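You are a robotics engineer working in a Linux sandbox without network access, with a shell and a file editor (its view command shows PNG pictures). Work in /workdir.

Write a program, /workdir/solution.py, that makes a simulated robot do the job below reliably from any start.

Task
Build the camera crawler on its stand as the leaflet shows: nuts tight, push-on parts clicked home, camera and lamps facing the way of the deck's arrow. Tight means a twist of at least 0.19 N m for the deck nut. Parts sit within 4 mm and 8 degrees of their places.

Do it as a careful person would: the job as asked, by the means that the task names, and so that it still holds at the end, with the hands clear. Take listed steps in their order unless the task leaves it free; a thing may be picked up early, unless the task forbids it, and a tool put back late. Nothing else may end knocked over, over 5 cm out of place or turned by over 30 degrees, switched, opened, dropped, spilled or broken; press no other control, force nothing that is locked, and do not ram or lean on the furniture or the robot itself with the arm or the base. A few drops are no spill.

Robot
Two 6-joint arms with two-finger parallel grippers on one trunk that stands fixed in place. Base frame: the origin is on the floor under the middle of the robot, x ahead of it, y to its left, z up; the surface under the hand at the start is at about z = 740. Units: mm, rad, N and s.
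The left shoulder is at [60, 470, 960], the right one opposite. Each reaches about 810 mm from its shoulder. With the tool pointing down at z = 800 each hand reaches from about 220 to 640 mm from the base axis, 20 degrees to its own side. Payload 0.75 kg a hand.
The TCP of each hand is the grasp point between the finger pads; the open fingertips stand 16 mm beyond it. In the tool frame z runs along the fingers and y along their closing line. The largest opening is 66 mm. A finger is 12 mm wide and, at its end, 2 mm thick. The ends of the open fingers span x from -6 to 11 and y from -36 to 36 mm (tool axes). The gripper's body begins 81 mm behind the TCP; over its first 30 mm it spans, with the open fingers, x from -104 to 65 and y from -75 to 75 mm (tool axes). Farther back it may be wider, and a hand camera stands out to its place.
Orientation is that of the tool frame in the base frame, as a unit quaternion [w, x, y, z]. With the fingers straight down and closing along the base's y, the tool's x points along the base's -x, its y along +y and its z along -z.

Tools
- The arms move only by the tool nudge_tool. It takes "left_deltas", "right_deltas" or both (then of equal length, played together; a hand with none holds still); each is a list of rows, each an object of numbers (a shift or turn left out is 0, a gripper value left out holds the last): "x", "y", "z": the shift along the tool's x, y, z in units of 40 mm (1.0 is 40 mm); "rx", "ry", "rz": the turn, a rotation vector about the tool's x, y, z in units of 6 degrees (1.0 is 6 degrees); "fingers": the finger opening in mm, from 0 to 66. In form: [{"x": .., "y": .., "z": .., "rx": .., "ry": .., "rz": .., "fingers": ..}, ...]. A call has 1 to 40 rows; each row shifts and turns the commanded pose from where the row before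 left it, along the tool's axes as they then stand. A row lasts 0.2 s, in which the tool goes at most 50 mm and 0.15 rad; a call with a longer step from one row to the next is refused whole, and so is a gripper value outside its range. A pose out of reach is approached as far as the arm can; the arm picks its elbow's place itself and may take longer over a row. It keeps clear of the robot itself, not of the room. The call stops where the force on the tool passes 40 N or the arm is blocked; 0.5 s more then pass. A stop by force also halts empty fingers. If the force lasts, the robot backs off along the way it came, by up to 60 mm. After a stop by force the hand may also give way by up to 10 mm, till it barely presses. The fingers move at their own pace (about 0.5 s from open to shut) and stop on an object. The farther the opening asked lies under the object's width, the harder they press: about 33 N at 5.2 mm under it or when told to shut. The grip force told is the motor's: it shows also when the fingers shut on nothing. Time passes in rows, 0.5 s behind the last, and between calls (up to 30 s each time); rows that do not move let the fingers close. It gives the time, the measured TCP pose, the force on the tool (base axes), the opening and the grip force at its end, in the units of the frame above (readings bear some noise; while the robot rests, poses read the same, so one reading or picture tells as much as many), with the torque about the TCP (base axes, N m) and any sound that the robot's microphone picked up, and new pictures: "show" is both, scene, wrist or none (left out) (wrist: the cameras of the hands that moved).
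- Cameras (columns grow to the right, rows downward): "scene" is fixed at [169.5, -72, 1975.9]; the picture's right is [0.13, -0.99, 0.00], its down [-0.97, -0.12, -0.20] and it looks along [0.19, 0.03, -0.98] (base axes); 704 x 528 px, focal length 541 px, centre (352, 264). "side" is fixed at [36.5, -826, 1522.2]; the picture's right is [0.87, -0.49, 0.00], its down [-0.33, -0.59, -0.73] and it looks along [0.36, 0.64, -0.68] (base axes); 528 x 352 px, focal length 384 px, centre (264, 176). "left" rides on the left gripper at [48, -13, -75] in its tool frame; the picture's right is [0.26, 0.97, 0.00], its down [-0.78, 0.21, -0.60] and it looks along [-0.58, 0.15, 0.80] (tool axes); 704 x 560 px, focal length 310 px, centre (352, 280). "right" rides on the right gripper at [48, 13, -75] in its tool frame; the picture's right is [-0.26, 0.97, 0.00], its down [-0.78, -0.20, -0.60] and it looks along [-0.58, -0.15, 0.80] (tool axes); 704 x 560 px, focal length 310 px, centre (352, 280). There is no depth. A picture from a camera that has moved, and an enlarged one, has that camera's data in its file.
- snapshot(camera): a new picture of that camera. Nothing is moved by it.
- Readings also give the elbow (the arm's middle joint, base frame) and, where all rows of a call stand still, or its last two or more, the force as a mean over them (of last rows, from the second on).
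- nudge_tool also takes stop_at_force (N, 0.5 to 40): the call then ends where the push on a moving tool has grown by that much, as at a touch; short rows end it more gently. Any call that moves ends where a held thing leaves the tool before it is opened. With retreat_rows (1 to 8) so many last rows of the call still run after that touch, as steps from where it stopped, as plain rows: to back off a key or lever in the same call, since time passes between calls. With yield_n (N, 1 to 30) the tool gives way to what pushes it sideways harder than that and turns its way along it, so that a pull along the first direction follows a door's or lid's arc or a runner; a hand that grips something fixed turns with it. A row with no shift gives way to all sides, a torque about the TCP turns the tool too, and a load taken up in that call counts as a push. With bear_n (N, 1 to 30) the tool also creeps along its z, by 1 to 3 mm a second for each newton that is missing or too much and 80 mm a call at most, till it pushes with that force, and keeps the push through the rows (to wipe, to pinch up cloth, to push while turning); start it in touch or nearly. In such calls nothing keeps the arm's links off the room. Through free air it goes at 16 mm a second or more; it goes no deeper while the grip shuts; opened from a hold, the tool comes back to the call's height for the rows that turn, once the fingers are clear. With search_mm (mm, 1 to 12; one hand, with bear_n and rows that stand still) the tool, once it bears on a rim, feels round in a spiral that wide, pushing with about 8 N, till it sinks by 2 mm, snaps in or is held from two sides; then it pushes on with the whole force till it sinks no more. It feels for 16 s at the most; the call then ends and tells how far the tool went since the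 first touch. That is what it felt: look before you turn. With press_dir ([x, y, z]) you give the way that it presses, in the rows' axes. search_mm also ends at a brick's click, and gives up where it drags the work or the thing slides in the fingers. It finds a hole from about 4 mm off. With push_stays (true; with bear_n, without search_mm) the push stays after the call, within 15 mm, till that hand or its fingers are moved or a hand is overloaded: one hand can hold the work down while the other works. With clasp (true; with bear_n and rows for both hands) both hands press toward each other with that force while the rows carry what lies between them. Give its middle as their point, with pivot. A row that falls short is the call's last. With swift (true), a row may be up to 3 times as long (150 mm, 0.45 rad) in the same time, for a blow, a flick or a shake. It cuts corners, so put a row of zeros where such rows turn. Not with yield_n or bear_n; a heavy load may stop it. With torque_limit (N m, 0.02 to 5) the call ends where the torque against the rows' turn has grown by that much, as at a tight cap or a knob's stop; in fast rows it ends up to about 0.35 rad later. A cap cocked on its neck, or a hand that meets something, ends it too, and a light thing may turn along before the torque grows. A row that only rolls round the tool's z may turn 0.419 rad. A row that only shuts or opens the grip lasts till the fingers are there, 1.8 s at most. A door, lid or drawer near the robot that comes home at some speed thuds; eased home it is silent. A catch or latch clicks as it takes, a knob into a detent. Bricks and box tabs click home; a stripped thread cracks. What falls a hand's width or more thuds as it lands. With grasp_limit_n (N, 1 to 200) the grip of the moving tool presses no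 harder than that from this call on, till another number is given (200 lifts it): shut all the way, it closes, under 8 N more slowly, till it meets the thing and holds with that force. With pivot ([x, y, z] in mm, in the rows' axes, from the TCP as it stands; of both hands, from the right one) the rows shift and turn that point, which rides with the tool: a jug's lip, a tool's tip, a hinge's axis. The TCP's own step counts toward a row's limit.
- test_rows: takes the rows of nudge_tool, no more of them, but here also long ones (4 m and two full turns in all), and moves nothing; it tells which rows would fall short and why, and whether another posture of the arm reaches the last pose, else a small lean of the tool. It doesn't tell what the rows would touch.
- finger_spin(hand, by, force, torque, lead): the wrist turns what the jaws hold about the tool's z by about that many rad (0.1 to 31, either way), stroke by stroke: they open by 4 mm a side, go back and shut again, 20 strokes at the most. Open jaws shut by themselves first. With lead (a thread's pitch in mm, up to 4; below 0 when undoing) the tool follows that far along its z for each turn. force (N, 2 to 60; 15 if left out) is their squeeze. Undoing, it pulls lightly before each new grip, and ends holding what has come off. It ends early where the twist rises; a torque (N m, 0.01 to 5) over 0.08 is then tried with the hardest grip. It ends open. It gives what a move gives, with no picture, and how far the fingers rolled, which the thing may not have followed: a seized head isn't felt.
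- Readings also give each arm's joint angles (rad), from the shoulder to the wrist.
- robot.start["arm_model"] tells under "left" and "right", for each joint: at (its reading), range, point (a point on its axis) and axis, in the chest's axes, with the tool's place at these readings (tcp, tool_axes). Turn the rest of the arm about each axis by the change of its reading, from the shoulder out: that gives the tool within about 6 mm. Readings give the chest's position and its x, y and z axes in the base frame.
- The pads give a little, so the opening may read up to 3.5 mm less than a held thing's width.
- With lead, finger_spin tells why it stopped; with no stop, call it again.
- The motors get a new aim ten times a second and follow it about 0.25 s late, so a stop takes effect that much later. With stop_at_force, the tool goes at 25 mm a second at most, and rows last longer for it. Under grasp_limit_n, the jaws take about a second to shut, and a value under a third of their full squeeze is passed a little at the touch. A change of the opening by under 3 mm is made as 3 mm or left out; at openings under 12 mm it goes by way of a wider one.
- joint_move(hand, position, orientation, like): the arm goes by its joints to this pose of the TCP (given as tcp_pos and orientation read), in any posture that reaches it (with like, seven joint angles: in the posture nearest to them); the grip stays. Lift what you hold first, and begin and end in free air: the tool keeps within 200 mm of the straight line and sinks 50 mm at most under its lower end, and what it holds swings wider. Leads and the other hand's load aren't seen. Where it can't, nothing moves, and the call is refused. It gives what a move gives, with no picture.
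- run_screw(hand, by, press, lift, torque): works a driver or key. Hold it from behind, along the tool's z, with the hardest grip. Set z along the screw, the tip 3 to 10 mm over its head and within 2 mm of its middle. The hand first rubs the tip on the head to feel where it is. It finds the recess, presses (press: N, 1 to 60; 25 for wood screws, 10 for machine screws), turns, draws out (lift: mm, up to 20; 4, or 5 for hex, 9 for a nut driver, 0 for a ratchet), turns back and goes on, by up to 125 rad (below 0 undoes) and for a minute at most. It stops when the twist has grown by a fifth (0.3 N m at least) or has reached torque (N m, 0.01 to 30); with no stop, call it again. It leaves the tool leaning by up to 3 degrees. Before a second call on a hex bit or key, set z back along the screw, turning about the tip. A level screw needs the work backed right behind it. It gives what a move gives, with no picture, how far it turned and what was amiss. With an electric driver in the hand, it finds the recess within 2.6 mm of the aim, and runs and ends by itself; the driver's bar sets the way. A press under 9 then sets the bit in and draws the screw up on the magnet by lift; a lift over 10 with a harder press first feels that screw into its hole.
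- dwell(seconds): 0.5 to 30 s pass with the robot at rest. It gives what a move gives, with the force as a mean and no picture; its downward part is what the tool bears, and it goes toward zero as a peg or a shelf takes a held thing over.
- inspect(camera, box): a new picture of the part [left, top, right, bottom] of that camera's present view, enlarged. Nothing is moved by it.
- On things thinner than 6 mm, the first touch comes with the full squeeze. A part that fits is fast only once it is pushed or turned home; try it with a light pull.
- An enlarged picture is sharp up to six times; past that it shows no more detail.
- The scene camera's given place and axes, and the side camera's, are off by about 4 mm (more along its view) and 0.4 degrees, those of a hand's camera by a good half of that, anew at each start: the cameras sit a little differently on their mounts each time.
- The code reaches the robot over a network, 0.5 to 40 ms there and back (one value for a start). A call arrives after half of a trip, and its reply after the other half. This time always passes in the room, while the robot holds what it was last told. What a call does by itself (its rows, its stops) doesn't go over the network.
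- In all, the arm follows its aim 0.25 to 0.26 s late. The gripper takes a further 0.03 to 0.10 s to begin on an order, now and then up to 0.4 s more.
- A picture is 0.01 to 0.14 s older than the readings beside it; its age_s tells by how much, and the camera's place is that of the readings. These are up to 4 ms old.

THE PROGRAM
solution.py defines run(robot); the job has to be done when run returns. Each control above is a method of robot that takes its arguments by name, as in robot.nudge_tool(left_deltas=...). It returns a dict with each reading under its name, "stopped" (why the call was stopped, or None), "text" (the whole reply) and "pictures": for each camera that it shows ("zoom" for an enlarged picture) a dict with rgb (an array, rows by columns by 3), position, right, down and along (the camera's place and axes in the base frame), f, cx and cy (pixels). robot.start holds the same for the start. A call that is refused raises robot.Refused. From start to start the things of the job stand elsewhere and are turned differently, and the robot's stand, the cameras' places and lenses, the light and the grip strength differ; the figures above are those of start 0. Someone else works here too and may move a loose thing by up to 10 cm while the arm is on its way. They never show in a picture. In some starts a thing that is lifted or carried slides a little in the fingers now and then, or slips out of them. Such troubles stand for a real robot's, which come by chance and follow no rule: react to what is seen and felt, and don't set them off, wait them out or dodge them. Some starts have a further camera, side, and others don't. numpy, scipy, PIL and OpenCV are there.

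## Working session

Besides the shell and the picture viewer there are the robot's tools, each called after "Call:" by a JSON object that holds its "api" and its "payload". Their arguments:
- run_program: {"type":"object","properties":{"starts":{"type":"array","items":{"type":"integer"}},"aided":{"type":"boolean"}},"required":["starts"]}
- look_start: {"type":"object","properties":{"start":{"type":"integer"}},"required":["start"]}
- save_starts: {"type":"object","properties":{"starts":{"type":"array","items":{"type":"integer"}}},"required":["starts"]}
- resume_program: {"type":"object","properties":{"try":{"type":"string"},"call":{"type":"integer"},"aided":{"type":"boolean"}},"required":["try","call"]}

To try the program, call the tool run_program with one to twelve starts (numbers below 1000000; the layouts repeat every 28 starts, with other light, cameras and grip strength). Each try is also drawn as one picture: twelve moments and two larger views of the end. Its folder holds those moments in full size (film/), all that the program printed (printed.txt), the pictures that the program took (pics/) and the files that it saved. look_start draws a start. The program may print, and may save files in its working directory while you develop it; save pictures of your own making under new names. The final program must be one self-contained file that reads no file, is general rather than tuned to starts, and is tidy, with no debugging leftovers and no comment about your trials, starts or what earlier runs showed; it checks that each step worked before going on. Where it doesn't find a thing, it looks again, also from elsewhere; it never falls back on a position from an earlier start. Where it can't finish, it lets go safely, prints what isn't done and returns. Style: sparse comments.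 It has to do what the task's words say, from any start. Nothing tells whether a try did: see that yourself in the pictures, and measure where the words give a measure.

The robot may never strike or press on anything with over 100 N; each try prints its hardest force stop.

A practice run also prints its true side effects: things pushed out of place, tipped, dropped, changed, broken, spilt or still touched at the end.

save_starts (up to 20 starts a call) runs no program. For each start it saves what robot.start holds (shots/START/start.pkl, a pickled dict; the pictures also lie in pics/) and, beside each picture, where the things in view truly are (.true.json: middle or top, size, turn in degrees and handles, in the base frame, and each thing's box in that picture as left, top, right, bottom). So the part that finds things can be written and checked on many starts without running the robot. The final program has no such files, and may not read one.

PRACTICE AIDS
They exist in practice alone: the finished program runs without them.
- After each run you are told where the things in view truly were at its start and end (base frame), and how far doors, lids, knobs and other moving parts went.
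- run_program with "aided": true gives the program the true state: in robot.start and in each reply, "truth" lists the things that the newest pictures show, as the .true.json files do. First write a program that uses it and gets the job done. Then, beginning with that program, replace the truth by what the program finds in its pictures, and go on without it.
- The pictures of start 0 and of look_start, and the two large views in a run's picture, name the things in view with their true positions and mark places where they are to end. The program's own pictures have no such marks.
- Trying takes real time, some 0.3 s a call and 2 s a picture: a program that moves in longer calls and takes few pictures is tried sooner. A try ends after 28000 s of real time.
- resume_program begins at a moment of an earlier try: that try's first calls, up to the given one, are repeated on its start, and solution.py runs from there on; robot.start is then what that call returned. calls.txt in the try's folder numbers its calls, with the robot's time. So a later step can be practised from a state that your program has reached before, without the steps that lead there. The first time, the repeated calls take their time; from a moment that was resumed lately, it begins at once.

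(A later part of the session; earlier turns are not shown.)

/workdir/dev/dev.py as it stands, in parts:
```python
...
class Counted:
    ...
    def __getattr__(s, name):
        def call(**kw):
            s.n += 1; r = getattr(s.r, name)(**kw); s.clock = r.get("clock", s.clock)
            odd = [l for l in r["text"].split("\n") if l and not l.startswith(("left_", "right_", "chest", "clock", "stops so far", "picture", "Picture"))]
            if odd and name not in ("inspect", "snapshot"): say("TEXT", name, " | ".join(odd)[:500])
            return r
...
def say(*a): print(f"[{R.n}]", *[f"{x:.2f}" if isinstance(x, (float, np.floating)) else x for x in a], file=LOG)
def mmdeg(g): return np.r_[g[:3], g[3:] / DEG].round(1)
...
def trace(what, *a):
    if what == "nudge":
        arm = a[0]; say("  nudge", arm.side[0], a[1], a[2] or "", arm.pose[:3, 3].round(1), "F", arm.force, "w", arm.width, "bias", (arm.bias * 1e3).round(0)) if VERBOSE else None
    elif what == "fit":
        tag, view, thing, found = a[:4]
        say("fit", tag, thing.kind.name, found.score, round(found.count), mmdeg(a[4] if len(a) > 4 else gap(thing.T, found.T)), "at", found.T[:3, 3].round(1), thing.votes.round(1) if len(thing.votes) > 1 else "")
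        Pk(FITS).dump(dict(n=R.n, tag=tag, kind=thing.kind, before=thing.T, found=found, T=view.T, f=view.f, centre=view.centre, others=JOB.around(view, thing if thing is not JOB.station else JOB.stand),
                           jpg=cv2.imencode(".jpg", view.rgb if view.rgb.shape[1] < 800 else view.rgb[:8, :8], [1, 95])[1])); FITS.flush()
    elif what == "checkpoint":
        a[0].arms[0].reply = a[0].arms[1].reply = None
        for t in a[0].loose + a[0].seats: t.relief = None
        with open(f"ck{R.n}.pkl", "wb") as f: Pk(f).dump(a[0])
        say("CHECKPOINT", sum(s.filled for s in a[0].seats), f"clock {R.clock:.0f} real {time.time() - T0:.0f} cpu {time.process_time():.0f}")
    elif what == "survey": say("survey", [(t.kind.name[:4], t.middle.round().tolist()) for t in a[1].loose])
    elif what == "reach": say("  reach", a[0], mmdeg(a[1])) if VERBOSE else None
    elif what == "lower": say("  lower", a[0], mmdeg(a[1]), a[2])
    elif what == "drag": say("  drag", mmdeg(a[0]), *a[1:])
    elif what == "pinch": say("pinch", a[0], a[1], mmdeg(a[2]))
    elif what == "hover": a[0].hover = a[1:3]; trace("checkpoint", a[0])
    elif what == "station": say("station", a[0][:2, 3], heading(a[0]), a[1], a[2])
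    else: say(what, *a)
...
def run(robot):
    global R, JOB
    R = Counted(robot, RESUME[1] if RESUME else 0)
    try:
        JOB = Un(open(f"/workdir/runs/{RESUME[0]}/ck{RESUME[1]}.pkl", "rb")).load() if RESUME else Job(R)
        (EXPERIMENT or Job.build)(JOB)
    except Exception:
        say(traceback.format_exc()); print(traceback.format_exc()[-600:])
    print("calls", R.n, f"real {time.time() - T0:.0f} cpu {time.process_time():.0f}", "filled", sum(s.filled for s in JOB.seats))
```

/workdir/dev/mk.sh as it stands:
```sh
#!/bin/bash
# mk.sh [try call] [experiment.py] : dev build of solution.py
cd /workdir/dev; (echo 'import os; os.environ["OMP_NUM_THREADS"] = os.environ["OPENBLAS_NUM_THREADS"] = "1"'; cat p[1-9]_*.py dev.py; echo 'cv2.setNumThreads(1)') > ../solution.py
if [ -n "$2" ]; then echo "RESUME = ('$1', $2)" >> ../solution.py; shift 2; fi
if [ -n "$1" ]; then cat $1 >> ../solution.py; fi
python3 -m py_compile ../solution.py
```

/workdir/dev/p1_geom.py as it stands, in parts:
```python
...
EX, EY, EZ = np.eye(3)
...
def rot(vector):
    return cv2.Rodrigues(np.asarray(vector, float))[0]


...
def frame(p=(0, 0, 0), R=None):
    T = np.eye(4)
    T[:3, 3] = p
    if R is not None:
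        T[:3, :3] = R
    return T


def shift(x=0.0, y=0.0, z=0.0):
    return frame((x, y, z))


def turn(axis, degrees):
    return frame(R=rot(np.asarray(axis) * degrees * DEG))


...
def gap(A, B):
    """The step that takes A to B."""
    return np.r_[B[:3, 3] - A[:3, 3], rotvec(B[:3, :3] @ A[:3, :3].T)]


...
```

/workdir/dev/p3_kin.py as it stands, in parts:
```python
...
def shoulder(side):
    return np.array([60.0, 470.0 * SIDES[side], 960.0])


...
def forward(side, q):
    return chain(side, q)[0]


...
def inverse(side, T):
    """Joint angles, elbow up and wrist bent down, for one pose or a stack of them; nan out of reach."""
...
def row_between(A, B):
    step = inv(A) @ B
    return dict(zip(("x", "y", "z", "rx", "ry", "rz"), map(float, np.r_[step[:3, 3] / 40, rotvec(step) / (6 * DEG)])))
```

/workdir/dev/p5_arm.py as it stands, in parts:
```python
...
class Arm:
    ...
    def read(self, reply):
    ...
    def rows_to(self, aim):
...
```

```bash
cd /workdir/dev; cat p7_plan.py
```

```text
# ---------------------------------------------------------------- planning

RELAY = 7.0
SWING = 75.0
TABS = np.array([(i * 44, j * 32.4, 54.4) for i, j in grid(BOTH, BOTH)])
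SKEWS = (0, -15, 15, -30, 30)
HELD_ABOVE = {BUMPER: 14.0, NUT: 4.0}


class Seat(Thing):
    """A part in its place on the crawler; depth is how far it goes into what takes it."""

    def __init__(self, step, kind, base, place, depth):
        super().__init__(kind, base.T @ place)
        self.step, self.base, self.depth, self.filled = step, base, depth, False

    @property
    def entry(self):
        return self.T @ shift(z=HELD_ABOVE.get(self.kind, 0))


def seats_on(stand):
    chassis = Seat(2, CHASSIS, stand, shift(z=45.5), 10.5)
    deck = Seat(5, DECK, chassis, shift(z=42), 18)
    return [chassis,
            *(Seat(3, WHEEL, chassis, shift(i * 78, j * 25, 24.3) @ turn(EZ, 90 - 90 * j), 15.7) for i in BOTH for j in BOTH),
            Seat(4, BATTERY, chassis, shift(z=25.7), 11.6),
            *(Seat(4, BUMPER, chassis, shift(i * 113, 0, 8), 15.5) for i in BOTH),
            deck,
            *(Seat(6, NUT, deck, shift(i * 50, 0, 4), 14) for i in BOTH),
            Seat(7, RECEIVER, deck, shift(-83, 0, 16), 6),
            Seat(7, CAMERA, deck, shift(z=4), 18),
            *(Seat(8, LAMP, deck, shift(82, j * 30, 4), 11) for j in BOTH),
            *(Seat(9, ANTENNA, deck, shift(-86, j * 38, 4), 11.5) for j in BOTH),
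            *(Seat(10, BAR, deck, shift(0, j * 40, 4), 11.2) for j in BOTH)]


def block_points(xs, ys, zs, pitch):
    axes = [np.linspace(a, b, 2 + int(abs(b - a) / pitch)) for a, b in (xs, ys, zs)]
    points = np.array(list(itertools.product(*axes)))
    return points[((points == points.min(0)) | (points == points.max(0))).any(1)]


BODY = np.vstack([block_points((-28, 28), (-76, 76), (-112, -81), 14), block_points((28, 66), (-30, 30), (-115, -62), 14),
                  block_points((-106, -55), (-26, 26), (-153, -92), 14), block_points((-40, 40), (-40, 40), (-235, -112), 22)])


@lru_cache
def finger_points(opening):
    points = []
    for back in (0, 3, 6, 10, 14, 19, 25, 32, 40, 50, 60, 72, 84, 96):
        xs = np.linspace(max(-1.6 - 0.37 * back, -27), min(9 + 0.2 * back, 23) + 10 * (55 < back < 75), 4 + back // 14)
        ys = np.linspace(min(0.09 * back, 5), min(1.6 + 0.47 * back, 28), 2 + back // 25)
        points += [(x, s * (opening / 2 + y), 16.5 - back) for x in xs for y in ys for s in BOTH]
    return np.array(points)


def spread_out(poses, points):
    return points @ np.swapaxes(poses[..., :3, :3], -1, -2) + poses[..., None, :3, 3]


def crowding(terrain, tools, opening):
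    """The cost of how near the gripper comes to the terrain in these poses; infinite where it touches."""
    fingers, body = spread_out(tools, finger_points(round(opening))), spread_out(tools, BODY)
    cost = np.where((terrain.room(fingers, 1) > 1.2) & (terrain.room(body, 9) > 4), 0.0, np.inf)
    return cost + 2.0 * (terrain.room(fingers, 3) < 1.2) + 0.6 * (terrain.room(fingers, 6) < 1.2) + (terrain.room(body, 18) < 12)


def strain(arm, tools, lift=0.0):
    """The cost of the arm's posture for these poses; infinite where it can't take them, or can't rise so far from them."""
    q = inverse(arm.side, tools) - arm.offsets
    bend, wrist = q[..., 2] - ELBOW_BEND, q[..., 4]
    tilt = np.arccos(np.clip(-tools[..., 2, 2], -1, 1))
    cost = 2.2 * tilt ** 2 + 30 * np.maximum(0.6 - bend, 0) ** 2 + 25 * np.maximum(0.6 - wrist, 0) ** 2 + 0.02 * q[..., 5] ** 2
    able = (bend > 0.3) & (bend < 2.6) & (wrist > 0.3) & (wrist < 2.05) & (np.abs(q[..., 3]) < 2) & (np.abs(q[..., 5]) < 2.92)
    if lift:
        q = inverse(arm.side, shift(z=lift) @ tools) - arm.offsets
        able &= (q[..., 2] - ELBOW_BEND > 0.22) & (q[..., 4] > 0.22) & (np.abs(q[..., 5]) < 3)
    return np.where(able, cost, np.inf)


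def raised(arm, T, height):
    """The pose lifted, and drawn in or stood up as far as the arm then needs."""
    T = shift(z=height) @ T
    out = unit((T[:3, 3] - shoulder(arm.side)) * (1, 1, 0))
    for _ in range(60):
        q = inverse(arm.side, T) - arm.offsets
        if not q[2] - ELBOW_BEND > 0.28:
            T = frame(-4 * out) @ T
        elif q[4] < 0.28 or abs(q[3]) > 2.1:
            T = moved(T, np.r_[0, 0, 0, np.cross(EZ, out) * 0.04])
        else:
            break
    return T


@lru_cache(maxsize=None)
def clears(kind, hold, opening, up):
    """Whether the open gripper, at this pose on the thing, clears the thing itself, also on its way up."""
    points = apply(np.reshape(hold, (4, 4)), np.vstack([finger_points(opening), BODY]))
    points = np.vstack([points + h * unit(up) for h in ((0, 8, 18, 30, 50) if any(up) else (0,))])
    points = points[np.linalg.norm(points - kind.shape.middle, axis=1) < kind.shape.reach + 3]
    return bool(len(points) == 0 or kind.shape.distance(points).min() > 0.9)


@lru_cache
def sound_grips(kind):
    return np.array([clears(kind, tuple(T.ravel()), round(width + 3), (0, 0, 0)) for T, width in zip(kind.grips, kind.widths)])


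def way_up(tool):
    """The way out of a grip: upward, square to the closing line."""
    return unit(EZ - tool[2, 1] * tool[:3, 1])


def grips_at(kind, places, upright=False, skews=(0,)):
    """For each way to hold a thing at these places from above: the place, the grip, the thing's pose, the tool's and a cost.
    Skewed fingers turn the thing as they shut."""
    parts = (np.array(places).reshape(-1, 1, 4, 4) @ kind.twins).reshape(-1, 4, 4)
    rise = np.einsum("pi,gij->pgj", parts[:, 2, :3], kind.grips[:, :3, :3])
    p, g = np.nonzero((rise[..., 2] < (-0.99 if upright else 0.1)) & (np.abs(rise[..., 1]) < 0.62) & sound_grips(kind))
    p, g, skew = np.repeat(p, len(skews)), np.repeat(g, len(skews)), np.tile(skews, len(p))
    tools = parts[p] @ kind.grips[g] @ frame(PAD)
    tools[:, :3, :3] = Rotation.from_rotvec(np.outer(skew * DEG, EZ)).as_matrix() @ tools[:, :3, :3]
    tools = tools @ frame(-PAD)
    corners = np.array([(x, y, z) for xs, ys, z in (((-1.6, 9), (-12, 12), 16.5), ((-28, 66), (-30, 30), -62),
                                                    ((-106, 28), (-30, 30), -92)) for x, y in grid(xs, ys)])
    k = (tools[:, 2, :3] @ corners.T + tools[:, 2, 3:]).min(1, initial=1e9) > TABLE + 1.5
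    costs = 6 * tools[:, 2, 1] ** 2 + kind.grip_costs[g] + (skew / 14) ** 2
    return p[k] // len(kind.twins), g[k], parts[p[k]], tools[k], costs[k]


def access(terrain, kind, grip, part, tool, letting_go=False):
    """The cost of getting the open gripper to that grip or away from it, and the opening to do it with."""
    hold, up = tuple((inv(part) @ tool).round(2).ravel()), tuple(np.round(4 * way_up(tool) @ part[:3, :3]))
    poses, best = np.array([tool, frame(30 * way_up(tool)) @ tool]), (np.inf, WIDEST)
    for spare, cost in ((14, 0), (24, 0.1), (7, 0.7), (3.4, 1.5))[:3 + letting_go]:
        opening = round(min(WIDEST, kind.widths[grip] + spare))
        if cost < best[0]:
            cost += crowding(terrain, poses, opening).max()
            if cost < best[0] and clears(kind, hold, opening, up):
                best = cost, opening
    return best


Option = namedtuple("Option", "place arm grip part tool cost")


class Options:
    """The ways in which the arms could hold a thing at some places, with costs that are checked when needed."""

    def __init__(self, arms, kind, places, terrain, seated=False, skews=(0,)):
        self.arms, self.kind, self.terrain, self.seated = arms, kind, terrain, seated
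        place, grip, part, tool, costs = grips_at(kind, places, seated and kind is NUT, skews)
        costs = np.array([strain(arm, tool, 30) for arm in arms]) + costs
        self.arm, k = np.nonzero(np.isfinite(costs))
        self.place, self.grip, self.part, self.tool = place[k], grip[k], part[k], tool[k]
        self.cost, self.checked = costs[self.arm, k], np.zeros(len(k), bool)
        self.hold = self.arm * len(kind.grips) + self.grip

    def check(self, i):
        """Add the cost of crowding to that option, once; tells whether it rose."""
        if self.checked[i]:
            return False
        extra = access(self.terrain, self.kind, self.grip[i], self.part[i], self.tool[i], self.seated)[0]
        self.cost[i] += extra
        self.checked[i] = True
        return extra > 0

    def least(self):
        while len(self.cost) and self.check(self.cost.argmin()):
            pass
        return self.cost.min(initial=np.inf)

    def by_hold(self):
        for i in np.flatnonzero(self.cost < self.least() + RELAY):
            self.check(i)
        return least_by(self.hold, len(self.arms) * len(self.kind.grips), self.cost)[0]

    def __getitem__(self, i):
        return Option(self.place[i], self.arms[self.arm[i]], self.grip[i], self.part[i], self.tool[i], self.cost[i])


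def ways_to_take(arms, thing, terrain):
    options = Options(arms, thing.kind, [thing.T], terrain)
    if options.least() > 2.5 and thing.kind not in (NUT, ANTENNA, BAR):
        options = Options(arms, thing.kind, [thing.T], terrain, skews=SKEWS)
    return options


def least_by(group, count, costs):
    """For each group its least cost and the index that has it."""
    best, which = np.full(count, np.inf), np.zeros(count, int)
    np.minimum.at(best, group, costs)
    k = np.flatnonzero(costs == best[group])
    which[group[k]] = k
    return best, which


Route = namedtuple("Route", "cost pick put direct")


def best_route(start, goal, between=None, relays=(0,)):
    """The cheapest chain of grips from start to goal, by way of so many places between; gives its first leg."""
    holds = len(start.arms) * len(start.kind.grips)
    if between is None or not len(between.cost):
        relays = [n for n in relays if n == 0]
    while len(start.cost) and relays:
        levels, rests = [least_by(goal.hold, holds, goal.cost)], [None]
        for _ in range(max(relays)):
            rests.append(least_by(between.place, between.place.max() + 1, between.cost + levels[-1][0][between.hold]))
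            levels.append(least_by(between.hold, holds, RELAY + between.cost + rests[-1][0][between.place]))
        totals = np.array([start.cost + levels[n][0][start.hold] for n in relays])
        n, i = np.unravel_index(totals.argmin(), totals.shape)
        if not np.isfinite(totals[n, i]):
            break
        links, hold = [(start, i)], start.hold[i]
        for level in range(relays[n], 0, -1):
            down = levels[level][1][hold]
            up = rests[level][1][between.place[down]]
            links += [(between, down), (between, up)]
            hold = between.hold[up]
        links.append((goal, levels[0][1][hold]))
        if not any([options.check(k) for options, k in links]):
            return Route(totals[n, i], start[i], links[1][0][links[1][1]], relays[n] == 0)
    return None


def free_places(arms, kind, terrain, ground):
    """Poses on clear, level ground in which a thing of that kind can be put down."""
    radius = max(np.linalg.norm(apply(rest, kind.shape.skin)[:, :2], axis=1).max() for rest in kind.lays)
    heights, spots = terrain.heights[::4, ::4], []
    for level in (TABLE, TABLE + 9):
        clear = 4 * cv2.distanceTransform(((np.abs(heights - level) < 1) & ground[::4, ::4]).astype(np.uint8), cv2.DIST_L2, 5)
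        spots += [(*(AREA_LO + (4 * i, 4 * j)), level, clear[i, j]) for i, j in np.argwhere(clear > radius + 8)
                  if i % 3 == j % 3 == 0]
    if not spots:
        return []
    spots = np.array(spots)
    far = np.array([np.linalg.norm(spots[:, :2] - shoulder(arm.side)[:2], axis=1) for arm in arms])
    tight = 2.5 * np.maximum(radius + 45 - spots[:, 3], 0)
    picked = []
    for cost, count in ((far.max(0), 5), *((np.abs(d - 470) + 0.15 * far.max(0), 2) for d in far)):
        cost = cost + tight
        for _ in range(count):
            picked.append(spots[cost.argmin(), :3])
            cost[np.linalg.norm(spots[:, :2] - picked[-1][:2], axis=1) < 50] += 1000
    ways = []
    for way in (S @ rest for rest in kind.lays for S in spins(30)):
        if not ways or np.abs((way @ kind.twins)[:, None, :3, :3] - np.array(ways)[:, :3, :3]).max((2, 3)).min() > 0.02:
            ways.append(way)
    return [frame(spot) @ way for spot in picked for way in ways]


def clear_path(arm, terrain, goal, opening):
    """Joint waypoints to the goal pose that keep the hand and its load off the terrain."""
    points = np.vstack([finger_points(round(max(opening, arm.width)))[::3], BODY])
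    if arm.load:
        points = np.vstack([points, apply(arm.hold, arm.load.shape.skin[::3])])

    def room(a, b):
        n = 2 + int(np.abs((b - a) * (550, 500, 450, 250, 250, 120)).max() / 12)
        return terrain.room(spread_out(np.array([forward(arm.side, q) for q in np.linspace(a, b, n)]), points), 18).min()

    ends, best = ((arm.pose, arm.q), (goal, arm.solve(goal))), (-np.inf, None)
    for level in (0, 830, 870, 910, 950, 1000, 1060, 1130):
        ups = [inverse(arm.side, raised(arm, T, level - T[2, 3])) if level > T[2, 3] + 8 else q for T, q in ends]
        if not np.isnan(ups).any():
            path = [up for up, (_, q) in zip(ups, ends) if up is not q] + [ends[1][1]]
            best = max(best, (room(*ups), path), key=lambda b: b[0])
            if best[0] > 22:
                break
    if best[0] < -5:
        raise Trouble("there is no clear path")
    return best[1]


def towed(T, tab, goals):
    """The stand's poses when that tab is drawn straight to each of the goals; it swings round like a trailer."""
    lever, ways = complex(*(T[:3, :3] @ tab)[:2]), (goals - apply(T, tab)[:2]) @ (1, 1j)
    before = np.angle(ways / lever)
    after = 2 * np.arctan(np.tan(before / 2) * np.exp(-abs(ways * lever) / (SWING ** 2 + abs(lever) ** 2)))
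    poses = np.tile(T, (len(goals), 1, 1))
    poses[:, :3, :3] = Rotation.from_rotvec(np.outer(before - after, EZ)).as_matrix() @ T[:3, :3]
    poses[:, :2, 3] = goals - (poses[:, :3, :3] @ tab)[:, :2]
    return poses


def towing_way(T, tab, goal):
    start = apply(T, tab)[:2]
    return towed(T, tab, np.linspace(start, goal, 2 + int(norm(goal - start) / 20)))


def best_tow(arms, terrain, way, tab):
    """The arm, the grip and the tool's poses that draw the stand farthest along that way; None if it can't be brought to its end."""
    best = (np.inf, None)
    for _, grip, pose, tool, cost in zip(*grips_at(STAND, way[:1])):
        path = way @ inv(way[0]) @ tool
        for arm in arms if norm(apply(tool, PAD) - apply(way[0], tab)) < 5 else ():
            costs = cost + strain(arm, path, 25)
            costs[1:][np.abs(np.diff(inverse(arm.side, path)[:, 5])) > 1] = np.inf
            if np.isfinite(costs[:2]).all():
                costs += access(terrain, STAND, grip, pose, tool)[0] + crowding(terrain, path, STAND.widths[grip] + 12)
                n = np.isfinite(np.cumsum(costs)).sum()
                if n >= min(4, len(way)):
                    best = min(best, (costs[:n].mean() + 20 * (1 - n / len(way)) + 5 * (n < len(way)), (arm, grip, path[:n])),
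                               key=lambda b: b[0])
    done = best[1] and len(best[1][2])
    return best[1] if done and (done == len(way) or best_tow(arms, terrain, way[done - 1:], tab)) else None


def within(poses, points, xs, ys):
    """For each pose, whether any of the points lies over the rectangle of these half sizes round it."""
    local = (points[:, :2] - poses[:, None, :2, 3]) @ poses[:, :2, :2]
    return (np.abs(local) < (xs, ys)).all(-1).any(-1)


def best_station(arms, things, stand, ground):
    """The pose of the stand in which the arms can build the crawler with the least handling, and the tab that tows it there."""
    fixtures, parts = [t for t in things if t.kind in FIXTURES], [t for t in things if t.kind not in (*FIXTURES, STAND)]
    goals = np.array(grid(range(250, 640, 18), range(-320, 400, 18)), float)
    stations = np.concatenate([[stand.T], *(towed(stand.T, tab, goals) for tab in TABS)])
    tabs = np.r_[TABS[:1], np.repeat(TABS, len(goals), 0)]
    foot = spread_out(stations, np.array([(x, y, 0) for x, y in grid(np.linspace(-85, 85, 9), (-48, 0, 48))]))
    free = (Terrain(fixtures).under(foot, 12) < TABLE + 1).all(1) & lookup(cv2.erode(ground, np.ones((25, 25))), foot).all(1)
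    free[0] = True
    stations, tabs = stations[free], tabs[free]
    ways = stations[:, :3, 3] - stand.T[:3, 3]
    pushed = np.maximum(-(ways * (tabs @ stand.T[:3, :3].T)).sum(1), 0) / 55
    costs = np.tile(np.r_[0, 4 + np.linalg.norm(ways[1:], axis=1) / 100 + pushed[1:] / 25], 2)
    stations, tabs = np.r_[stations, stations @ turn(EZ, 180)], np.r_[tabs, tabs]
    picks = {}
    for part in parts:
        pick = ways_to_take(arms, part, Terrain([t for t in things if t is not part])).by_hold()
        picks.setdefault(part.kind, []).append(np.minimum(pick, RELAY + min(pick.min(), 10)))
        outline_points = apply(part.T, part.shape.skin[::1 + len(part.shape.skin) // 40])
        costs += (0.8 * RELAY + 30 * (pick.min() > 10)) * within(stations, outline_points, 150, 105)
    model = Thing(STAND, shift(500, 0, TABLE))
    seats = seats_on(model)
    for n, seat in enumerate(seats):
        terrain = Terrain([model, *seats[:n]])
        _, grips, poses, tools, fixed = grips_at(seat.kind, [seat.entry], seat.kind is NUT)
        fixed += [access(terrain, seat.kind, *option, True)[0] if option[2][2, 2] < -0.45 else np.inf
                  for option in zip(grips, poses, tools)]
        k, best = np.isfinite(fixed), np.full((len(picks.get(seat.kind, [0])), len(stations)), 100.0)
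        for arm, holds in zip(arms, np.split(np.array(picks.get(seat.kind, [np.zeros(2 * len(seat.kind.grips))])), 2, 1)):
            put = strain(arm, stations[:, None] @ inv(model.T) @ tools[k], 30) + fixed[k]
            best = np.minimum(best, (put + holds[:, None, grips[k]]).min(2, initial=100))
        costs += best.mean(0)
    terrain, rim = Terrain(fixtures), np.array([(x, y, 0) for x, y in grid(np.linspace(-85, 85, 18), (-48, 48))])
    for i in np.argsort(costs):
        trace("station", stations[i], costs[i], costs.min())  #D
        if not (stations[i, :3, 3] - stand.T[:3, 3]).any():
            return stations[i], None
        way = towing_way(stand.T, tabs[i], apply(stations[i % (len(tabs) // 2)], tabs[i])[:2])
        if (terrain.under(spread_out(way[2:], rim), 4) < TABLE + 1).all() and best_tow(arms, terrain, way, tabs[i]):
            return stations[i], (tabs[i], apply(way[-1], tabs[i])[:2])


class Bench:
    """What stands where on the table, and the ways to get each part to its seat."""

    def __init__(self, arms):
        self.arms, self.loose, self.seats, self.station, self.tow, self.ground = arms, [], [], None, None, None

    @property
    def stand(self):
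        return next(t for t in self.loose if t.kind is STAND)

    @property
    def parts(self):
        return [t for t in self.loose if t.kind not in (*FIXTURES, STAND)]

    def things(self, *but):
        return [t for t in self.loose + [s for s in self.seats if s.filled] if t not in but]

    def plan_for(self, T):
        self.station = Thing(STAND, T)
        self.seats = seats_on(self.station)

    def move_crawler(self, base, T):
        step = T @ inv(base.T)
        for thing in (self.station, *self.seats):
            thing.T = step @ thing.T

    def stand_way(self):
        return towing_way(self.stand.T, *self.tow) if self.tow else self.stand.T[None]

    def at_step(self, step, *but):
        """The terrain when the steps before this one are done."""
        return Terrain([t for t in self.loose if t not in but and t.kind is not STAND] + [self.station] +
                       [s for s in self.seats if s.filled or s.step < step])

    def aside(self, thing):
        """The options to lay a thing down clear of the crawler and of the stand's way."""
        terrain = Terrain([t for t in self.loose if t is not thing] + [self.station, *self.seats] +
                          [Thing(STAND, T) for T in self.stand_way()[::2]])
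        return Options(self.arms, thing.kind, free_places(self.arms, thing.kind, terrain, self.ground), terrain)

    def route(self, thing, seats, relays=(0, 1, 2)):
        """The best way for the thing to one of the seats; with no direct way among the relays, its first leg only clears it away."""
        start = ways_to_take(self.arms, thing, Terrain(self.things(thing)))
        goal = Options(self.arms, thing.kind, [s.entry for s in seats], self.at_step(seats[0].step, thing), True)
        route = best_route(start, goal) if 0 in relays else None
        if max(relays) and (route is None or route.cost > RELAY + 1):
            route = best_route(start, goal, self.aside(thing), relays)
        return route

    def in_the_way(self):
        """The parts that the stand or the growing crawler would meet, or would keep the hands from."""
        way, found = self.stand_way(), []
        for part in self.parts:
            points, step = apply(part.T, part.shape.skin), max(s.step for s in self.seats if s.kind is part.kind)
            if len(way) > 2 and within(way, points, 99, 62).any() or within(way[-1:], points, 100, 60).any():
                found.append(part)
            elif step > 2 and within(way[-1:], points, 220, 190).any():
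                terrain = self.at_step(step + 1, part)
                low = Terrain([s for s in self.seats if s.step <= step]).under(points, 12) > TABLE + 1
                now, then = (ways_to_take(self.arms, part, t).least() for t in (Terrain(self.things(part)), terrain))
                if low.any() or then > now + 4:
                    found.append(part)
        return found
```

```bash
cd /workdir/runs; awk -F'[][]' '$2>=735 && $2<=762' 024_start12/log.txt | cut -c1-330; sed -n '744,748p' 024_start12/calls.txt | cut -c1-300; cat ../dev/p3_kin.py; cat 025_start12/printed.txt | cut -c1-250 | head -40
```

```text
[735] ODD nudge_tool {'stops so far': 1}
[735]   lower 1.00 [ 0.6  0.7  0.8  0.2 -0.   0.1] [2.3 3.  0.3]
[736] ODD nudge_tool {'stops so far': 1}
[736]   lower -1.00 [ 0.3  0.3  2.   0.1 -0.3  0. ] [ 1.6  2.4 -1.8]
[736] say left 0.98 11
[737] ODD nudge_tool {'stops so far': 1}
[738] ODD nudge_tool {'stops so far': 1}
[739] ODD nudge_tool {'stops so far': 1}
[740] ODD nudge_tool {'stops so far': 1}
[741] ODD nudge_tool {'stops so far': 1}
[742] fit seated lamp 0.60 71 [ 1.8  0.9 -1.3 -0.1 -0.2 -0.3] at [314.2 -43.1 833.1] [0. 0.]
[742] CHECKPOINT 14 clock 1214 real 504 cpu 68
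[743] ODD nudge_tool {'stops so far': 1}
[744] fit look lamp 0.57 89 [-0.6  1.  -0.  -0.   0.  -0.4] at [ 313.2 -322.1  760.6] [0. 0.]
[745] ODD nudge_tool {'stops so far': 1}
[745] TEXT nudge_tool clock: 1223.5 | left_tcp_pos: [71.5, 213.1, 1055.2] | left_orientation: [0.013, 0.68, 0.733, 0.008] | left_ft_force: [0.0, -0.1, 0.3] | left_wrist_torque: [-0.01, 0.0, -0.03] | left_grip_width: 65.8 | left_finger_force: 0.1 | left_joint angles: [1.55, -0.34, 0.0, 1.937, -0.03, 1.538, 0.054] | left_elbow: [5
[746] fit look lamp 0.58 25 [ 0.1 -0.7  0.   0.1 -0.   0.8] at [ 313.3 -322.8  760.6] [0. 0.]
[747] ODD nudge_tool {'stops so far': 1}
[747] TEXT nudge_tool clock: 1224.9 | left_tcp_pos: [71.5, 213.1, 1055.2] | left_orientation: [0.013, 0.68, 0.733, 0.008] | left_ft_force: [-0.8, -0.1, -0.5] | left_wrist_torque: [0.01, -0.01, 0.04] | left_grip_width: 65.8 | left_finger_force: 0.0 | left_joint angles: [1.55, -0.34, 0.0, 1.937, -0.03, 1.538, 0.054] | left_elbow: 
[748] fit look lamp 0.44 27 [-1.3  0.5  0.  -0.  -0.  -1.2] at [ 312.  -322.3  760.6] [ 0. -1.]
[749] ODD nudge_tool {'stops so far': 1}
[749] TEXT nudge_tool clock: 1225.9 | left_tcp_pos: [71.5, 213.1, 1055.2] | left_orientation: [0.013, 0.68, 0.733, 0.008] | left_ft_force: [0.3, -0.1, 0.6] | left_wrist_torque: [0.01, -0.02, 0.0] | left_grip_width: 65.8 | left_finger_force: 0.0 | left_joint angles: [1.55, -0.34, 0.0, 1.937, -0.03, 1.538, 0.054] | left_elbow: [59
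[750] ODD nudge_tool {'stops so far': 1}
[750] TEXT nudge_tool clock: 1226.8 | left_tcp_pos: [71.5, 213.1, 1055.2] | left_orientation: [0.013, 0.68, 0.733, 0.008] | left_ft_force: [0.8, -0.3, -0.6] | left_wrist_torque: [-0.03, -0.04, -0.06] | left_grip_width: 65.8 | left_finger_force: 0.0 | left_joint angles: [1.55, -0.34, 0.0, 1.937, -0.03, 1.538, 0.054] | left_elbow:
[751] ODD nudge_tool {'stops so far': 1}
[752] ODD nudge_tool {'stops so far': 1}
[753] ODD nudge_tool {'stops so far': 1}
[754] ODD nudge_tool {'stops so far': 1}
[755] ODD nudge_tool {'stops so far': 1}
[756] ODD nudge_tool {'stops so far': 1}
[757] ODD nudge_tool {'stops so far': 1}
[758] ODD nudge_tool {'stops so far': 1}
[758] TEXT nudge_tool clock: 1241.7 | left_tcp_pos: [71.5, 213.0, 1055.2] | left_orientation: [0.013, 0.68, 0.733, 0.008] | left_ft_force: [0.2, 0.2, 0.0] | left_wrist_torque: [-0.01, 0.01, 0.01] | left_grip_width: 65.8 | left_finger_force: 0.0 | left_joint angles: [1.55, -0.34, 0.0, 1.937, -0.03, 1.538, 0.054] | left_elbow: [59
[759] ODD nudge_tool {'stopped': 'stopped in row 1 (right hand): the force on the tool passed its limit at 52 N (the readings are from after the stop); the commanded pose is now the measured one', 'stops so far': '2, the hardest at 52 N', 'stopped in row 1 (right hand)': 'the force on the tool passed its limit at 52 N (the readi
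[759] trouble the right arm was stopped: stopped in row 1 (right hand): the force on the tool passed its limit at 52 N (the readings are from after the stop); the commanded pose is now the measured one
[760] ODD nudge_tool {'stops so far': '2, the hardest at 52 N'}
[761] ODD nudge_tool {'stops so far': '2, the hardest at 52 N'}
[762] ODD nudge_tool {'stops so far': '2, the hardest at 52 N'}
744 1221.0 s inspect
745 1223.5 s nudge_tool
746 1223.5 s inspect
747 1224.9 s nudge_tool
748 1224.9 s inspect


# ---------------------------------------------------------------- kinematics

SIDES = {"left": 1, "right": -1}
UPPER, ELBOW_BEND, FOREARM, HAND = 305.85, 0.19595, 300.0, 199.7
LOWEST = np.array([-3.05, -1.81, 0.035, -3.05, -1.83, -3.05])
HIGHEST = np.array([3.05, 1.22, 3.1, 3.05, 2.19, 3.05])


def shoulder(side):
    return np.array([60.0, 470.0 * SIDES[side], 960.0])


def chain(side, q):
    """The tool's pose and each joint's point and axis; all joints count as the right arm's do."""
    R1 = rot(EZ * q[0])
    elbow = shoulder(side) + R1 @ rot(EY * (q[1] + ELBOW_BEND))[:, 2] * UPPER
    R3 = R1 @ rot(EY * (q[1] + q[2]))
    wrist = elbow + R3[:, 2] * FOREARM
    R5 = R3 @ rot(EZ * q[3]) @ rot(EY * q[4])
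    points = np.array([shoulder(side), shoulder(side), elbow, wrist, wrist, wrist])
    axes = np.array([EZ, R1[:, 1], R1[:, 1], R3[:, 2], R5[:, 1], R5[:, 2]])
    return frame(wrist + R5[:, 2] * HAND, R5 @ rot(EZ * q[5])), points, axes


def forward(side, q):
    return chain(side, q)[0]


def jacobian(side, q):
    T, points, axes = chain(side, q)
    return np.c_[np.cross(axes, T[:3, 3] - points), axes].T


def inverse(side, T):
    """Joint angles, elbow up and wrist bent down, for one pose or a stack of them; nan out of reach."""
    w = T[..., :3, 3] - HAND * T[..., :3, 2] - shoulder(side)
    flat, d = np.hypot(w[..., 0], w[..., 1]), np.linalg.norm(w, axis=-1)
    c = (d ** 2 - UPPER ** 2 - FOREARM ** 2) / (2 * UPPER * FOREARM)
    bend = np.arccos(np.where(np.abs(c) < 1, c, np.nan))
    q0 = np.arctan2(w[..., 1], w[..., 0])
    q1 = np.arctan2(flat, w[..., 2]) - np.arctan2(FOREARM * np.sin(bend), UPPER + FOREARM * np.cos(bend)) - ELBOW_BEND
    q2 = bend + ELBOW_BEND
    s0, c0, s, c = np.sin(q0), np.cos(q0), np.sin(q1 + q2), np.cos(q1 + q2)
    back = np.stack([np.stack(r, -1) for r in ((c0 * c, s0 * c, -s), (-s0, c0, 0 * s), (c0 * s, s0 * s, c))], -2)
    W = back @ T[..., :3, :3]
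    return np.stack([q0, q1, q2, np.arctan2(W[..., 1, 2], W[..., 0, 2]), np.arccos(np.clip(W[..., 2, 2], -1, 1)),
                     np.arctan2(W[..., 2, 1], -W[..., 2, 0])], -1)


def row_between(A, B):
    step = inv(A) @ B
    return dict(zip(("x", "y", "z", "rx", "ry", "rz"), map(float, np.r_[step[:3, 3] / 40, rotvec(step) / (6 * DEG)])))
clock: 596.1
left_tcp_pos: [72.6, 215.6, 1054.4]
left_orientation: [0.011, 0.679, 0.734, 0.007]
left_ft_force: [-0.8, -0.6, 0.1]
left_mean force: [-0.12, 0.1, -0.11]
left_wrist_torque: [0.0, -0.01, 0.0]
left_grip_width: 65.7
left_finger_force: 0.1
left_joint angles: [1.543, -0.347, 0.0, 1.946, -0.026, 1.539, 0.051]
left_elbow: [59.2, 516.0, 1261.9]
right_tcp_pos: [467.3, -71.9, 829.3]
right_orientation: [0.026, -0.634, 0.773, -0.016]
right_ft_force: [-2.9, -3.4, 20.5]
right_mean force: [-1.14, -0.86, 17.88]
right_wrist_torque: [-0.5, 0.88, 0.01]
right_grip_width: 33.4
right_finger_force: 33.2
right_joint angles: [0.787, 0.883, 0.0, 0.942, -0.038, 1.269, -0.578]
right_elbow: [250.0, -279.0, 1104.0]
right joints allow a turn about the tool's z of: [3.491, -2.443]
chest position: [-0.1, 0.1, 960.0]
chest axes: [[1.0, 0.0, 0.0005], [0.0, 1.0, 0.0001], [-0.0005, -0.0001, 1.0]]
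stops so far: 1
calls 319 real 92 cpu 1 filled 2
```

```bash
cd /workdir/runs; for n in 745 747 749 750 758; do grep "^\[$n\] TEXT" 024_start12/log.txt | tr '|' '\n' | grep -v "left_\|chest\|clock\|force\|torque\|elbow\|grip" | tr '\n' '|' | cut -c1-600; echo; done
```

```text
 right_tcp_pos: [212.3, -333.6, 822.5] | right_orientation: [-0.227, 0.421, 0.869, 0.128] | r|

 right_tcp_pos: [212.6, -333.6, 822.7] | right_orientation: [-0.227, 0.42, 0.869, 0.128] | |

 right_tcp_pos: [212.7, -333.4, 822.8] | right_orientation: [-0.226, 0.42, 0.869, 0.129] | rig|

 right_tcp_pos: [202.9, -339.3, 819.7] | right_orientation: [-0.22, 0.368, 0.898, 0.098]|

 right_tcp_pos: [292.3, -412.1, 754.9] | right_orientation: [-0.167, 0.769, 0.555, 0.271] | ri|
```

```bash
cd /workdir/dev; cat lib.py; cat p1_geom.py | sed -n 1,110p; python3 - <<'E'
from lib import *
for p,qq in (([212.3, -333.6, 822.5],[-0.227, 0.421, 0.869, 0.128]),([202.9, -339.3, 819.7],[-0.22, 0.368, 0.898, 0.098]),([292.3, -412.1, 754.9],[-0.167, 0.769, 0.555, 0.271])):
    w,x,y,z=qq; T=frame(p,Rotation.from_quat([x,y,z,w]).as_matrix()); print(inverse("right",T), T[:3,2])
E
```

```text
from util import *
import time,pickle,sys
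def trace(*a): pass
def use(*ps):
    for p in ps: f=glob.glob(f'/workdir/dev/p{p}_*.py')[0]; exec(compile(open(f).read(),f,'exec'),globals())
use(*sorted(os.path.basename(f)[1] for f in glob.glob('/workdir/dev/p[1-9]_*.py')))
NAME={'work stand':STAND,'crawler chassis':CHASSIS,'crawler deck':DECK,'drive wheel unit':WHEEL,'battery pack':BATTERY,'crawler bumper':BUMPER,'radio receiver':RECEIVER,'mast camera':CAMERA,'deck nut':NUT,'roll bar':BAR}
def scene(s):
    d=sorted(glob.glob(f'/workdir/runs/*_start{s}/truth.json'))[0][:-11]; w=load(d+'/pics/002_scene.png'); g=white_balance(View.of(w))
    tiles=[View.of(load(f)) for f in sorted(glob.glob(d+'/pics/*zoom.png'))]
    return mosaic(View.of(w,g),[t for t in tiles if abs(t.f/tiles[0].f-1)<.01]),json.load(open(d+'/truth.json'))
def pic(v): return dict(rgb=v.rgb,f=v.f,cx=v.centre[0],cy=v.centre[1],position=v.T[:3,3],right=v.T[:3,0],down=v.T[:3,1],along=v.T[:3,2])
def draw(view,shape,T,others=(),pad=14,size=300,text=None):
    line=outline(view,shape,T,others,3000); uv=view.pixels(apply(T,line.points))
    if not len(uv): return np.zeros((10,10,3),np.uint8)
    lo=np.maximum(uv.min(0)-pad,0).astype(int); hi=np.minimum(uv.max(0)+pad,view.size).astype(int); k=size/max(hi-lo)
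    im=cv2.resize(view.rgb[lo[1]:hi[1],lo[0]:hi[0]],None,fx=k,fy=k,interpolation=cv2.INTER_CUBIC)
    im=(255*(np.arange(256)/255)**0.8).astype(np.uint8)[im]
    for p in (uv-lo)*k-0.5: cv2.circle(im,tuple((p*16).astype(int)),10,(255,0,255),-1,cv2.LINE_AA,4)
    if text: cv2.putText(im,text,(2,12),0,.42,(0,0,255),1)
    return im
class A:
    def __init__(s,side): s.side=side; s.offsets=np.zeros(6)
def found(s):
    th=[Thing(KINDS[k],T) for k,T in pickle.load(open(f'/tmp/found{s}.pkl','rb'))]
    d=sorted(glob.glob(f'/workdir/runs/*_start{s}/truth.json'))[0][:-11]; eye=np.array(json.load(open(d+'/pics/002_scene.json'))['position'])
    ter=Terrain([t for t in th if t.kind in FIXTURES])
    for t in th:
        if t.kind not in FIXTURES:
            T=settled(t.kind,t.T,ter,eye); t.flat=T is not None
            if t.flat: t.T=T
    return th
import itertools
from collections import namedtuple
from functools import cached_property, lru_cache

import cv2
import numpy as np
from scipy.optimize import least_squares
from scipy.spatial import ConvexHull
from scipy.spatial.transform import Rotation

EX, EY, EZ = np.eye(3)
DEG = np.pi / 180
TABLE = 740.0


# ---------------------------------------------------------------- frames

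def unit(v):
    v = np.asarray(v, float)
    return v / (np.linalg.norm(v, axis=-1, keepdims=True) + 1e-12)


def norm(v):
    return float(np.linalg.norm(v))


def rot(vector):
    return cv2.Rodrigues(np.asarray(vector, float))[0]


def rotvec(R):
    return Rotation.from_matrix(R[:3, :3]).as_rotvec()


def frame(p=(0, 0, 0), R=None):
    T = np.eye(4)
    T[:3, 3] = p
    if R is not None:
        T[:3, :3] = R
    return T


def shift(x=0.0, y=0.0, z=0.0):
    return frame((x, y, z))


def turn(axis, degrees):
    return frame(R=rot(np.asarray(axis) * degrees * DEG))


def inv(T):
    return frame(-T[:3, :3].T @ T[:3, 3], T[:3, :3].T)


def apply(T, points):
    return np.asarray(points, float) @ T[:3, :3].T + T[:3, 3]


def moved(T, step):
    """T shifted by step[:3] and turned by step[3:] about its own origin, in the outer axes."""
    return frame(T[:3, 3] + step[:3], rot(step[3:]) @ T[:3, :3])


def gap(A, B):
    """The step that takes A to B."""
    return np.r_[B[:3, 3] - A[:3, 3], rotvec(B[:3, :3] @ A[:3, :3].T)]


def angle(a, b):
    return float(np.degrees(np.arccos(np.clip(unit(a) @ unit(b), -1, 1))))


def align(a, b):
    """The least turn that takes direction a to b."""
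    return rot(unit(np.cross(a, b)) * angle(a, b) * DEG)


def heading(T):
    return float(np.degrees(np.arctan2(T[1, 0] - T[0, 1], T[0, 0] + T[1, 1])))


def skew(v):
    return np.array([[0, -v[2], v[1]], [v[2], 0, -v[0]], [-v[1], v[0], 0.0]])


# ---------------------------------------------------------------- solids

Solid = namedtuple("Solid", "planes corners paint axis radius rounding")


def hull(points, paint, rounding=0.0):
    points = np.asarray(points, float)
    faces = ConvexHull(points).equations
    planes = faces[np.unique(faces.round(5) + 0.0, axis=0, return_index=True)[1]]
    return Solid(planes, points, paint, None, 0.0, rounding)


def box(xs, ys, zs, paint, rounding=0.0):
    return hull(list(itertools.product(xs, ys, zs)), paint, rounding)


def rod(a, b, radius, paint, rims=True):
    a, b = np.array(a, float), np.array(b, float)
    w = unit(b - a)
    u = unit(np.cross(w, EZ if abs(w[2]) < 0.9 else EX))
    corners = [c + radius * (i * u + j * np.cross(w, u)) for c in (a, b) for i in (-1, 1) for j in (-1, 1)]
    planes = np.array([np.r_[-w, w @ a], np.r_[w, -w @ b]])
    return Solid(planes, np.array(corners), paint, (a, b), radius, 0.0 if rims else 1.0)


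[0.25 0.04 2.6  0.69 0.83 0.6 ] [-0.29  0.41 -0.86]
[0.3  0.03 2.6  0.6  0.84 0.6 ] [-0.32  0.34 -0.88]
[-0.28  0.4   2.67  1.59  0.64  0.05] [ 0.23  0.56 -0.8 ]
```

```bash
cd /workdir/dev; python3 - <<'E'
import re
s=open('dev.py').read()
s=s.replace('''"stops so far", "picture", "Picture"))]''','''"stops so far", "picture", "Picture", "truth")) and "joints allow" not in l]''')
s=s.replace('''say("TEXT", name, " | ".join(odd)[:500])''','''say("TEXT", name, " | ".join(odd).replace("(the readings are from after the stop)", "").replace("; the commanded pose is now the measured one", " CMD=MEAS")[:600])''')
s=s.replace('''    R = Counted(robot, RESUME[1] if RESUME else 0)
''','''    global RESUME
    if RESUME and not RESUME[1]:
        cks = [(abs(float(l.split("clock ")[1].split()[0]) - robot.start["clock"]), int(l[1:l.index("]")])) for l in open(f"/workdir/runs/{RESUME[0]}/log.txt") if "CHECKPOINT" in l]
        RESUME = RESUME[0], min(cks)[1]
    R = Counted(robot, RESUME[1] if RESUME else 0)
''')
s=s.replace('clock {R.clock:.0f}','clock {R.clock:.1f}')
open('dev.py','w').write(s)
E
cat > x.py <<'E'
def EXPERIMENT(job):
    arm = job.arms[1]
    for d in (260, 220, 190, 160):
        for tilt, spin, z in ((0, 0, 760), (0, 180, 760), (0, 90, 760), (-25, 0, 820), (-25, 180, 820), (0, 0, 900), (0, 180, 900)):
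            T = frame(shoulder("right") * (1, 1, 0) + (d * 0.8, d * 0.6, z), rot(EZ * 0.64)) @ turn(EY, 180 - tilt) @ turn(EZ, spin * 0.9)
            q = inverse("right", T)
            a = arm.aim.copy(); rows = arm.rows_to(q); arm.aim = a
            rows = [row_between(forward("right", x), forward("right", y)) for x, y in zip(np.linspace(a, q, 13), np.linspace(a, q, 13)[1:])]
            t = R.r.test_rows(right_deltas=rows)["text"]
            say(d, tilt, spin, z, q, t[:330].replace("\n", " | "))
    T = forward("right", arm.aim) @ shift(5, 0, -5)
    x, y, z, w = Rotation.from_matrix(T[:3, :3]).as_quat()
    r = R.joint_move(hand="right", position=(T[:3, 3] - arm.drift).tolist(), orientation=[w, x, y, z]); arm.read(r)
    say(mmdeg(gap(T, arm.pose)), list(r), R.clock)
E
./mk.sh x.py
```

```text
(no output)
```

Call:
{"api": "run_program", "payload": {"starts": [12], "aided": true}}

```text
start 12: the program ran to its end; ended at 1 s after 29 calls; force stops 0; side effects: none; picture: runs/026_start12/film.png
truly, at the start (base frame, mm): work stand middle [515.0, 44.0, 768.0], turned 174.0 degrees; crawler chassis middle [512.0, 469.0, 779.0], turned -111.0 degrees; drive wheel unit middle [479.0, -151.0, 787.0], turned -90.0 degrees; drive wheel unit middle [479.0, -239.0, 787.0], turned -90.0 degrees; drive wheel unit middle [569.0, -151.0, 787.0], turned -90.0 degrees; drive wheel unit middle [569.0, -239.0, 787.0], turned -90.0 degrees; battery pack middle [356.0, 345.0, 762.0], turned -98.0 degrees; crawler bumper middle [325.0, 56.0, 750.0], turned 95.0 degrees; crawler bumper middle [660.0, -437.0, 750.0], turned 85.0 degrees; crawler deck middle [500.0, 257.0, 769.0], turned -13.0 degrees; roll bar middle [467.0, -313.0, 799.0], turned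 0.0 degrees; roll bar middle [467.0, -359.0, 799.0], turned 0.0 degrees; radio receiver middle [352.0, 168.0, 752.0], turned -91.0 degrees; mast camera middle [360.0, -429.0, 759.0], turned -162.0 degrees; deck nut middle [313.0, 5.0, 752.0], turned 124.0 degrees; deck nut middle [388.0, -311.0, 761.0], turned 70.0 degrees
truly, at the end (base frame, mm): work stand middle [515.0, 44.0, 768.0], turned 174.0 degrees; crawler chassis middle [512.0, 469.0, 779.0], turned -111.0 degrees; drive wheel unit middle [479.0, -151.0, 787.0], turned -90.0 degrees; drive wheel unit middle [479.0, -239.0, 787.0], turned -90.0 degrees; drive wheel unit middle [569.0, -151.0, 787.0], turned -90.0 degrees; drive wheel unit middle [569.0, -239.0, 787.0], turned -90.0 degrees; battery pack middle [356.0, 345.0, 762.0], turned -98.0 degrees; crawler bumper middle [325.0, 56.0, 750.0], turned 95.0 degrees; crawler bumper middle [660.0, -437.0, 750.0], turned 85.0 degrees; crawler deck middle [500.0, 257.0, 769.0], turned -13.0 degrees; roll bar middle [467.0, -313.0, 799.0], turned 0.0 degrees; roll bar middle [467.0, -359.0, 799.0], turned 0.0 degrees; radio receiver middle [352.0, 168.0, 752.0], turned -91.0 degrees; mast camera middle [360.0, -429.0, 759.0], turned -162.0 degrees; deck nut middle [313.0, 5.0, 752.0], turned 124.0 degrees; deck nut middle [388.0, -311.0, 761.0], turned 70.0 degrees
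calls 1 real 2 cpu 1 filled 0
```

```bash
cd /workdir/runs; cut -c1-330 026_start12/log.txt
```

```text
[0] 260 0 0 760 [ 0.64  0.27  2.45 -0.    0.42  0.  ] every row is in reach
[0] 260 0 180 760 [ 0.64  0.27  2.45 -0.    0.42  2.83] every row is in reach
[0] 260 0 90 760 [ 0.64  0.27  2.45 -0.    0.42  1.42] every row is in reach
[0] 260 -25 0 820 [0.64 0.31 2.12 0.   1.15 0.  ] every row is in reach
[0] 260 -25 180 820 [0.64 0.31 2.12 0.   1.15 2.83] every row is in reach
[0] 260 0 0 900 [ 0.64 -0.16  2.32 -0.    0.98  0.  ] every row is in reach
[0] 260 0 180 900 [ 0.64 -0.16  2.32 -0.    0.98  2.83] every row is in reach
[0] 220 0 0 760 [ 0.64  0.2   2.59 -0.    0.35  0.  ] every row is in reach
[0] 220 0 180 760 [ 0.64  0.2   2.59 -0.    0.35  2.83] right hand would fall short: row 12 (row 12: the arm would meet the robot's body; short by 4.0 mm and 0.035 rad; no clear posture reaches the last pose from here; it does with the tool turned by [0.157, 0.209, 0.0] rad about the base axes)
[0] 220 0 90 760 [ 0.64  0.2   2.59 -0.    0.35  1.42] every row is in reach
[0] 220 -25 0 820 [0.64 0.22 2.27 0.   1.09 0.  ] every row is in reach
[0] 220 -25 180 820 [0.64 0.22 2.27 0.   1.09 2.83] every row is in reach
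[0] 220 0 0 900 [ 0.64 -0.3   2.45 -0.    0.99  0.  ] every row is in reach
[0] 220 0 180 900 [ 0.64 -0.3   2.45 -0.    0.99  2.83] every row is in reach
[0] 190 0 0 760 [ 0.64  0.15  2.7  -0.    0.29  0.  ] right hand would fall short: row 12 (row 12: the arm would meet the robot's body; short by 25.0 mm and 0.052 rad; no clear posture reaches the last pose from here; it does with the tool turned by [-0.314, 0.419, 0.0] rad about the base axes)
[0] 190 0 180 760 [ 0.64  0.15  2.7  -0.    0.29  2.83] right hand would fall short: row 11, 12 (row 11: the arm would meet the robot's body; short by 8.0 mm and 0.052 rad; no clear posture reaches the last pose from here; it does with the tool turned by [-0.087, 0.524, 0.0] rad about the base axes)
[0] 190 0 90 760 [ 0.64  0.15  2.7  -0.    0.29  1.42] right hand would fall short: row 12 (row 12: the arm would meet the robot's body; short by 30.0 mm and 0.07 rad; no clear posture reaches the last pose from here; it does with the tool turned by [0.0, 0.524, 0.0] rad about the base axes)
[0] 190 -25 0 820 [0.64 0.15 2.39 0.   1.04 0.  ] every row is in reach
[0] 190 -25 180 820 [0.64 0.15 2.39 0.   1.04 2.83] every row is in reach
[0] 190 0 0 900 [ 0.64 -0.41  2.54 -0.    1.01  0.  ] every row is in reach
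[0] 190 0 180 900 [ 0.64 -0.41  2.54 -0.    1.01  2.83] every row is in reach
[0] 160 0 0 760 [ 0.64  0.11  2.8  -0.    0.23  0.  ] right hand would fall short: row 11, 12 (row 11: the arm would meet the robot's body; short by 23.0 mm and 0.035 rad; no clear posture reaches the last pose from here)
[0] 160 0 180 760 [ 0.64  0.11  2.8  -0.    0.23  2.83] right hand would fall short: row 10, 11, 12 (row 10: the arm would meet the robot's body; short by 4.0 mm and 0.017 rad; no clear posture reaches the last pose from here)
[0] 160 0 90 760 [ 0.64  0.11  2.8  -0.    0.23  1.42] right hand would fall short: row 11, 12 (row 11: the arm would meet the robot's body; short by 28.0 mm and 0.052 rad; no clear posture reaches the last pose from here)
[0] 160 -25 0 820 [0.64 0.08 2.49 0.   1.   0.  ] right hand would fall short: row 12 (row 12: the arm would meet the robot's body; short by 25.0 mm and 0.052 rad; no clear posture reaches the last pose from here)
[0] 160 -25 180 820 [0.64 0.08 2.49 0.   1.   2.83] right hand would fall short: row 11, 12 (row 11: the arm would meet the robot's body; short by 5.0 mm and 0.035 rad; no clear posture reaches the last pose from here)
[0] 160 0 0 900 [ 0.64 -0.53  2.62 -0.    1.05  0.  ] every row is in reach
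[0] 160 0 180 900 [ 0.64 -0.53  2.62 -0.    1.05  2.83] every row is in reach
[1] [ 2.5 -2.1 -6.9 -0.6  0.6 -0.1] ['stopped', 'text', 'clock', 'left_tcp_pos', 'left_orientation', 'left_ft_force', 'left_wrist_torque', 'left_grip_width', 'left_finger_force', 'left_joint angles', 'left_elbow', 'right_tcp_pos', 'right_orientation', 'right_ft_force', 'right_wrist_torque', 'right_grip_width', 'right_finger_forc
```

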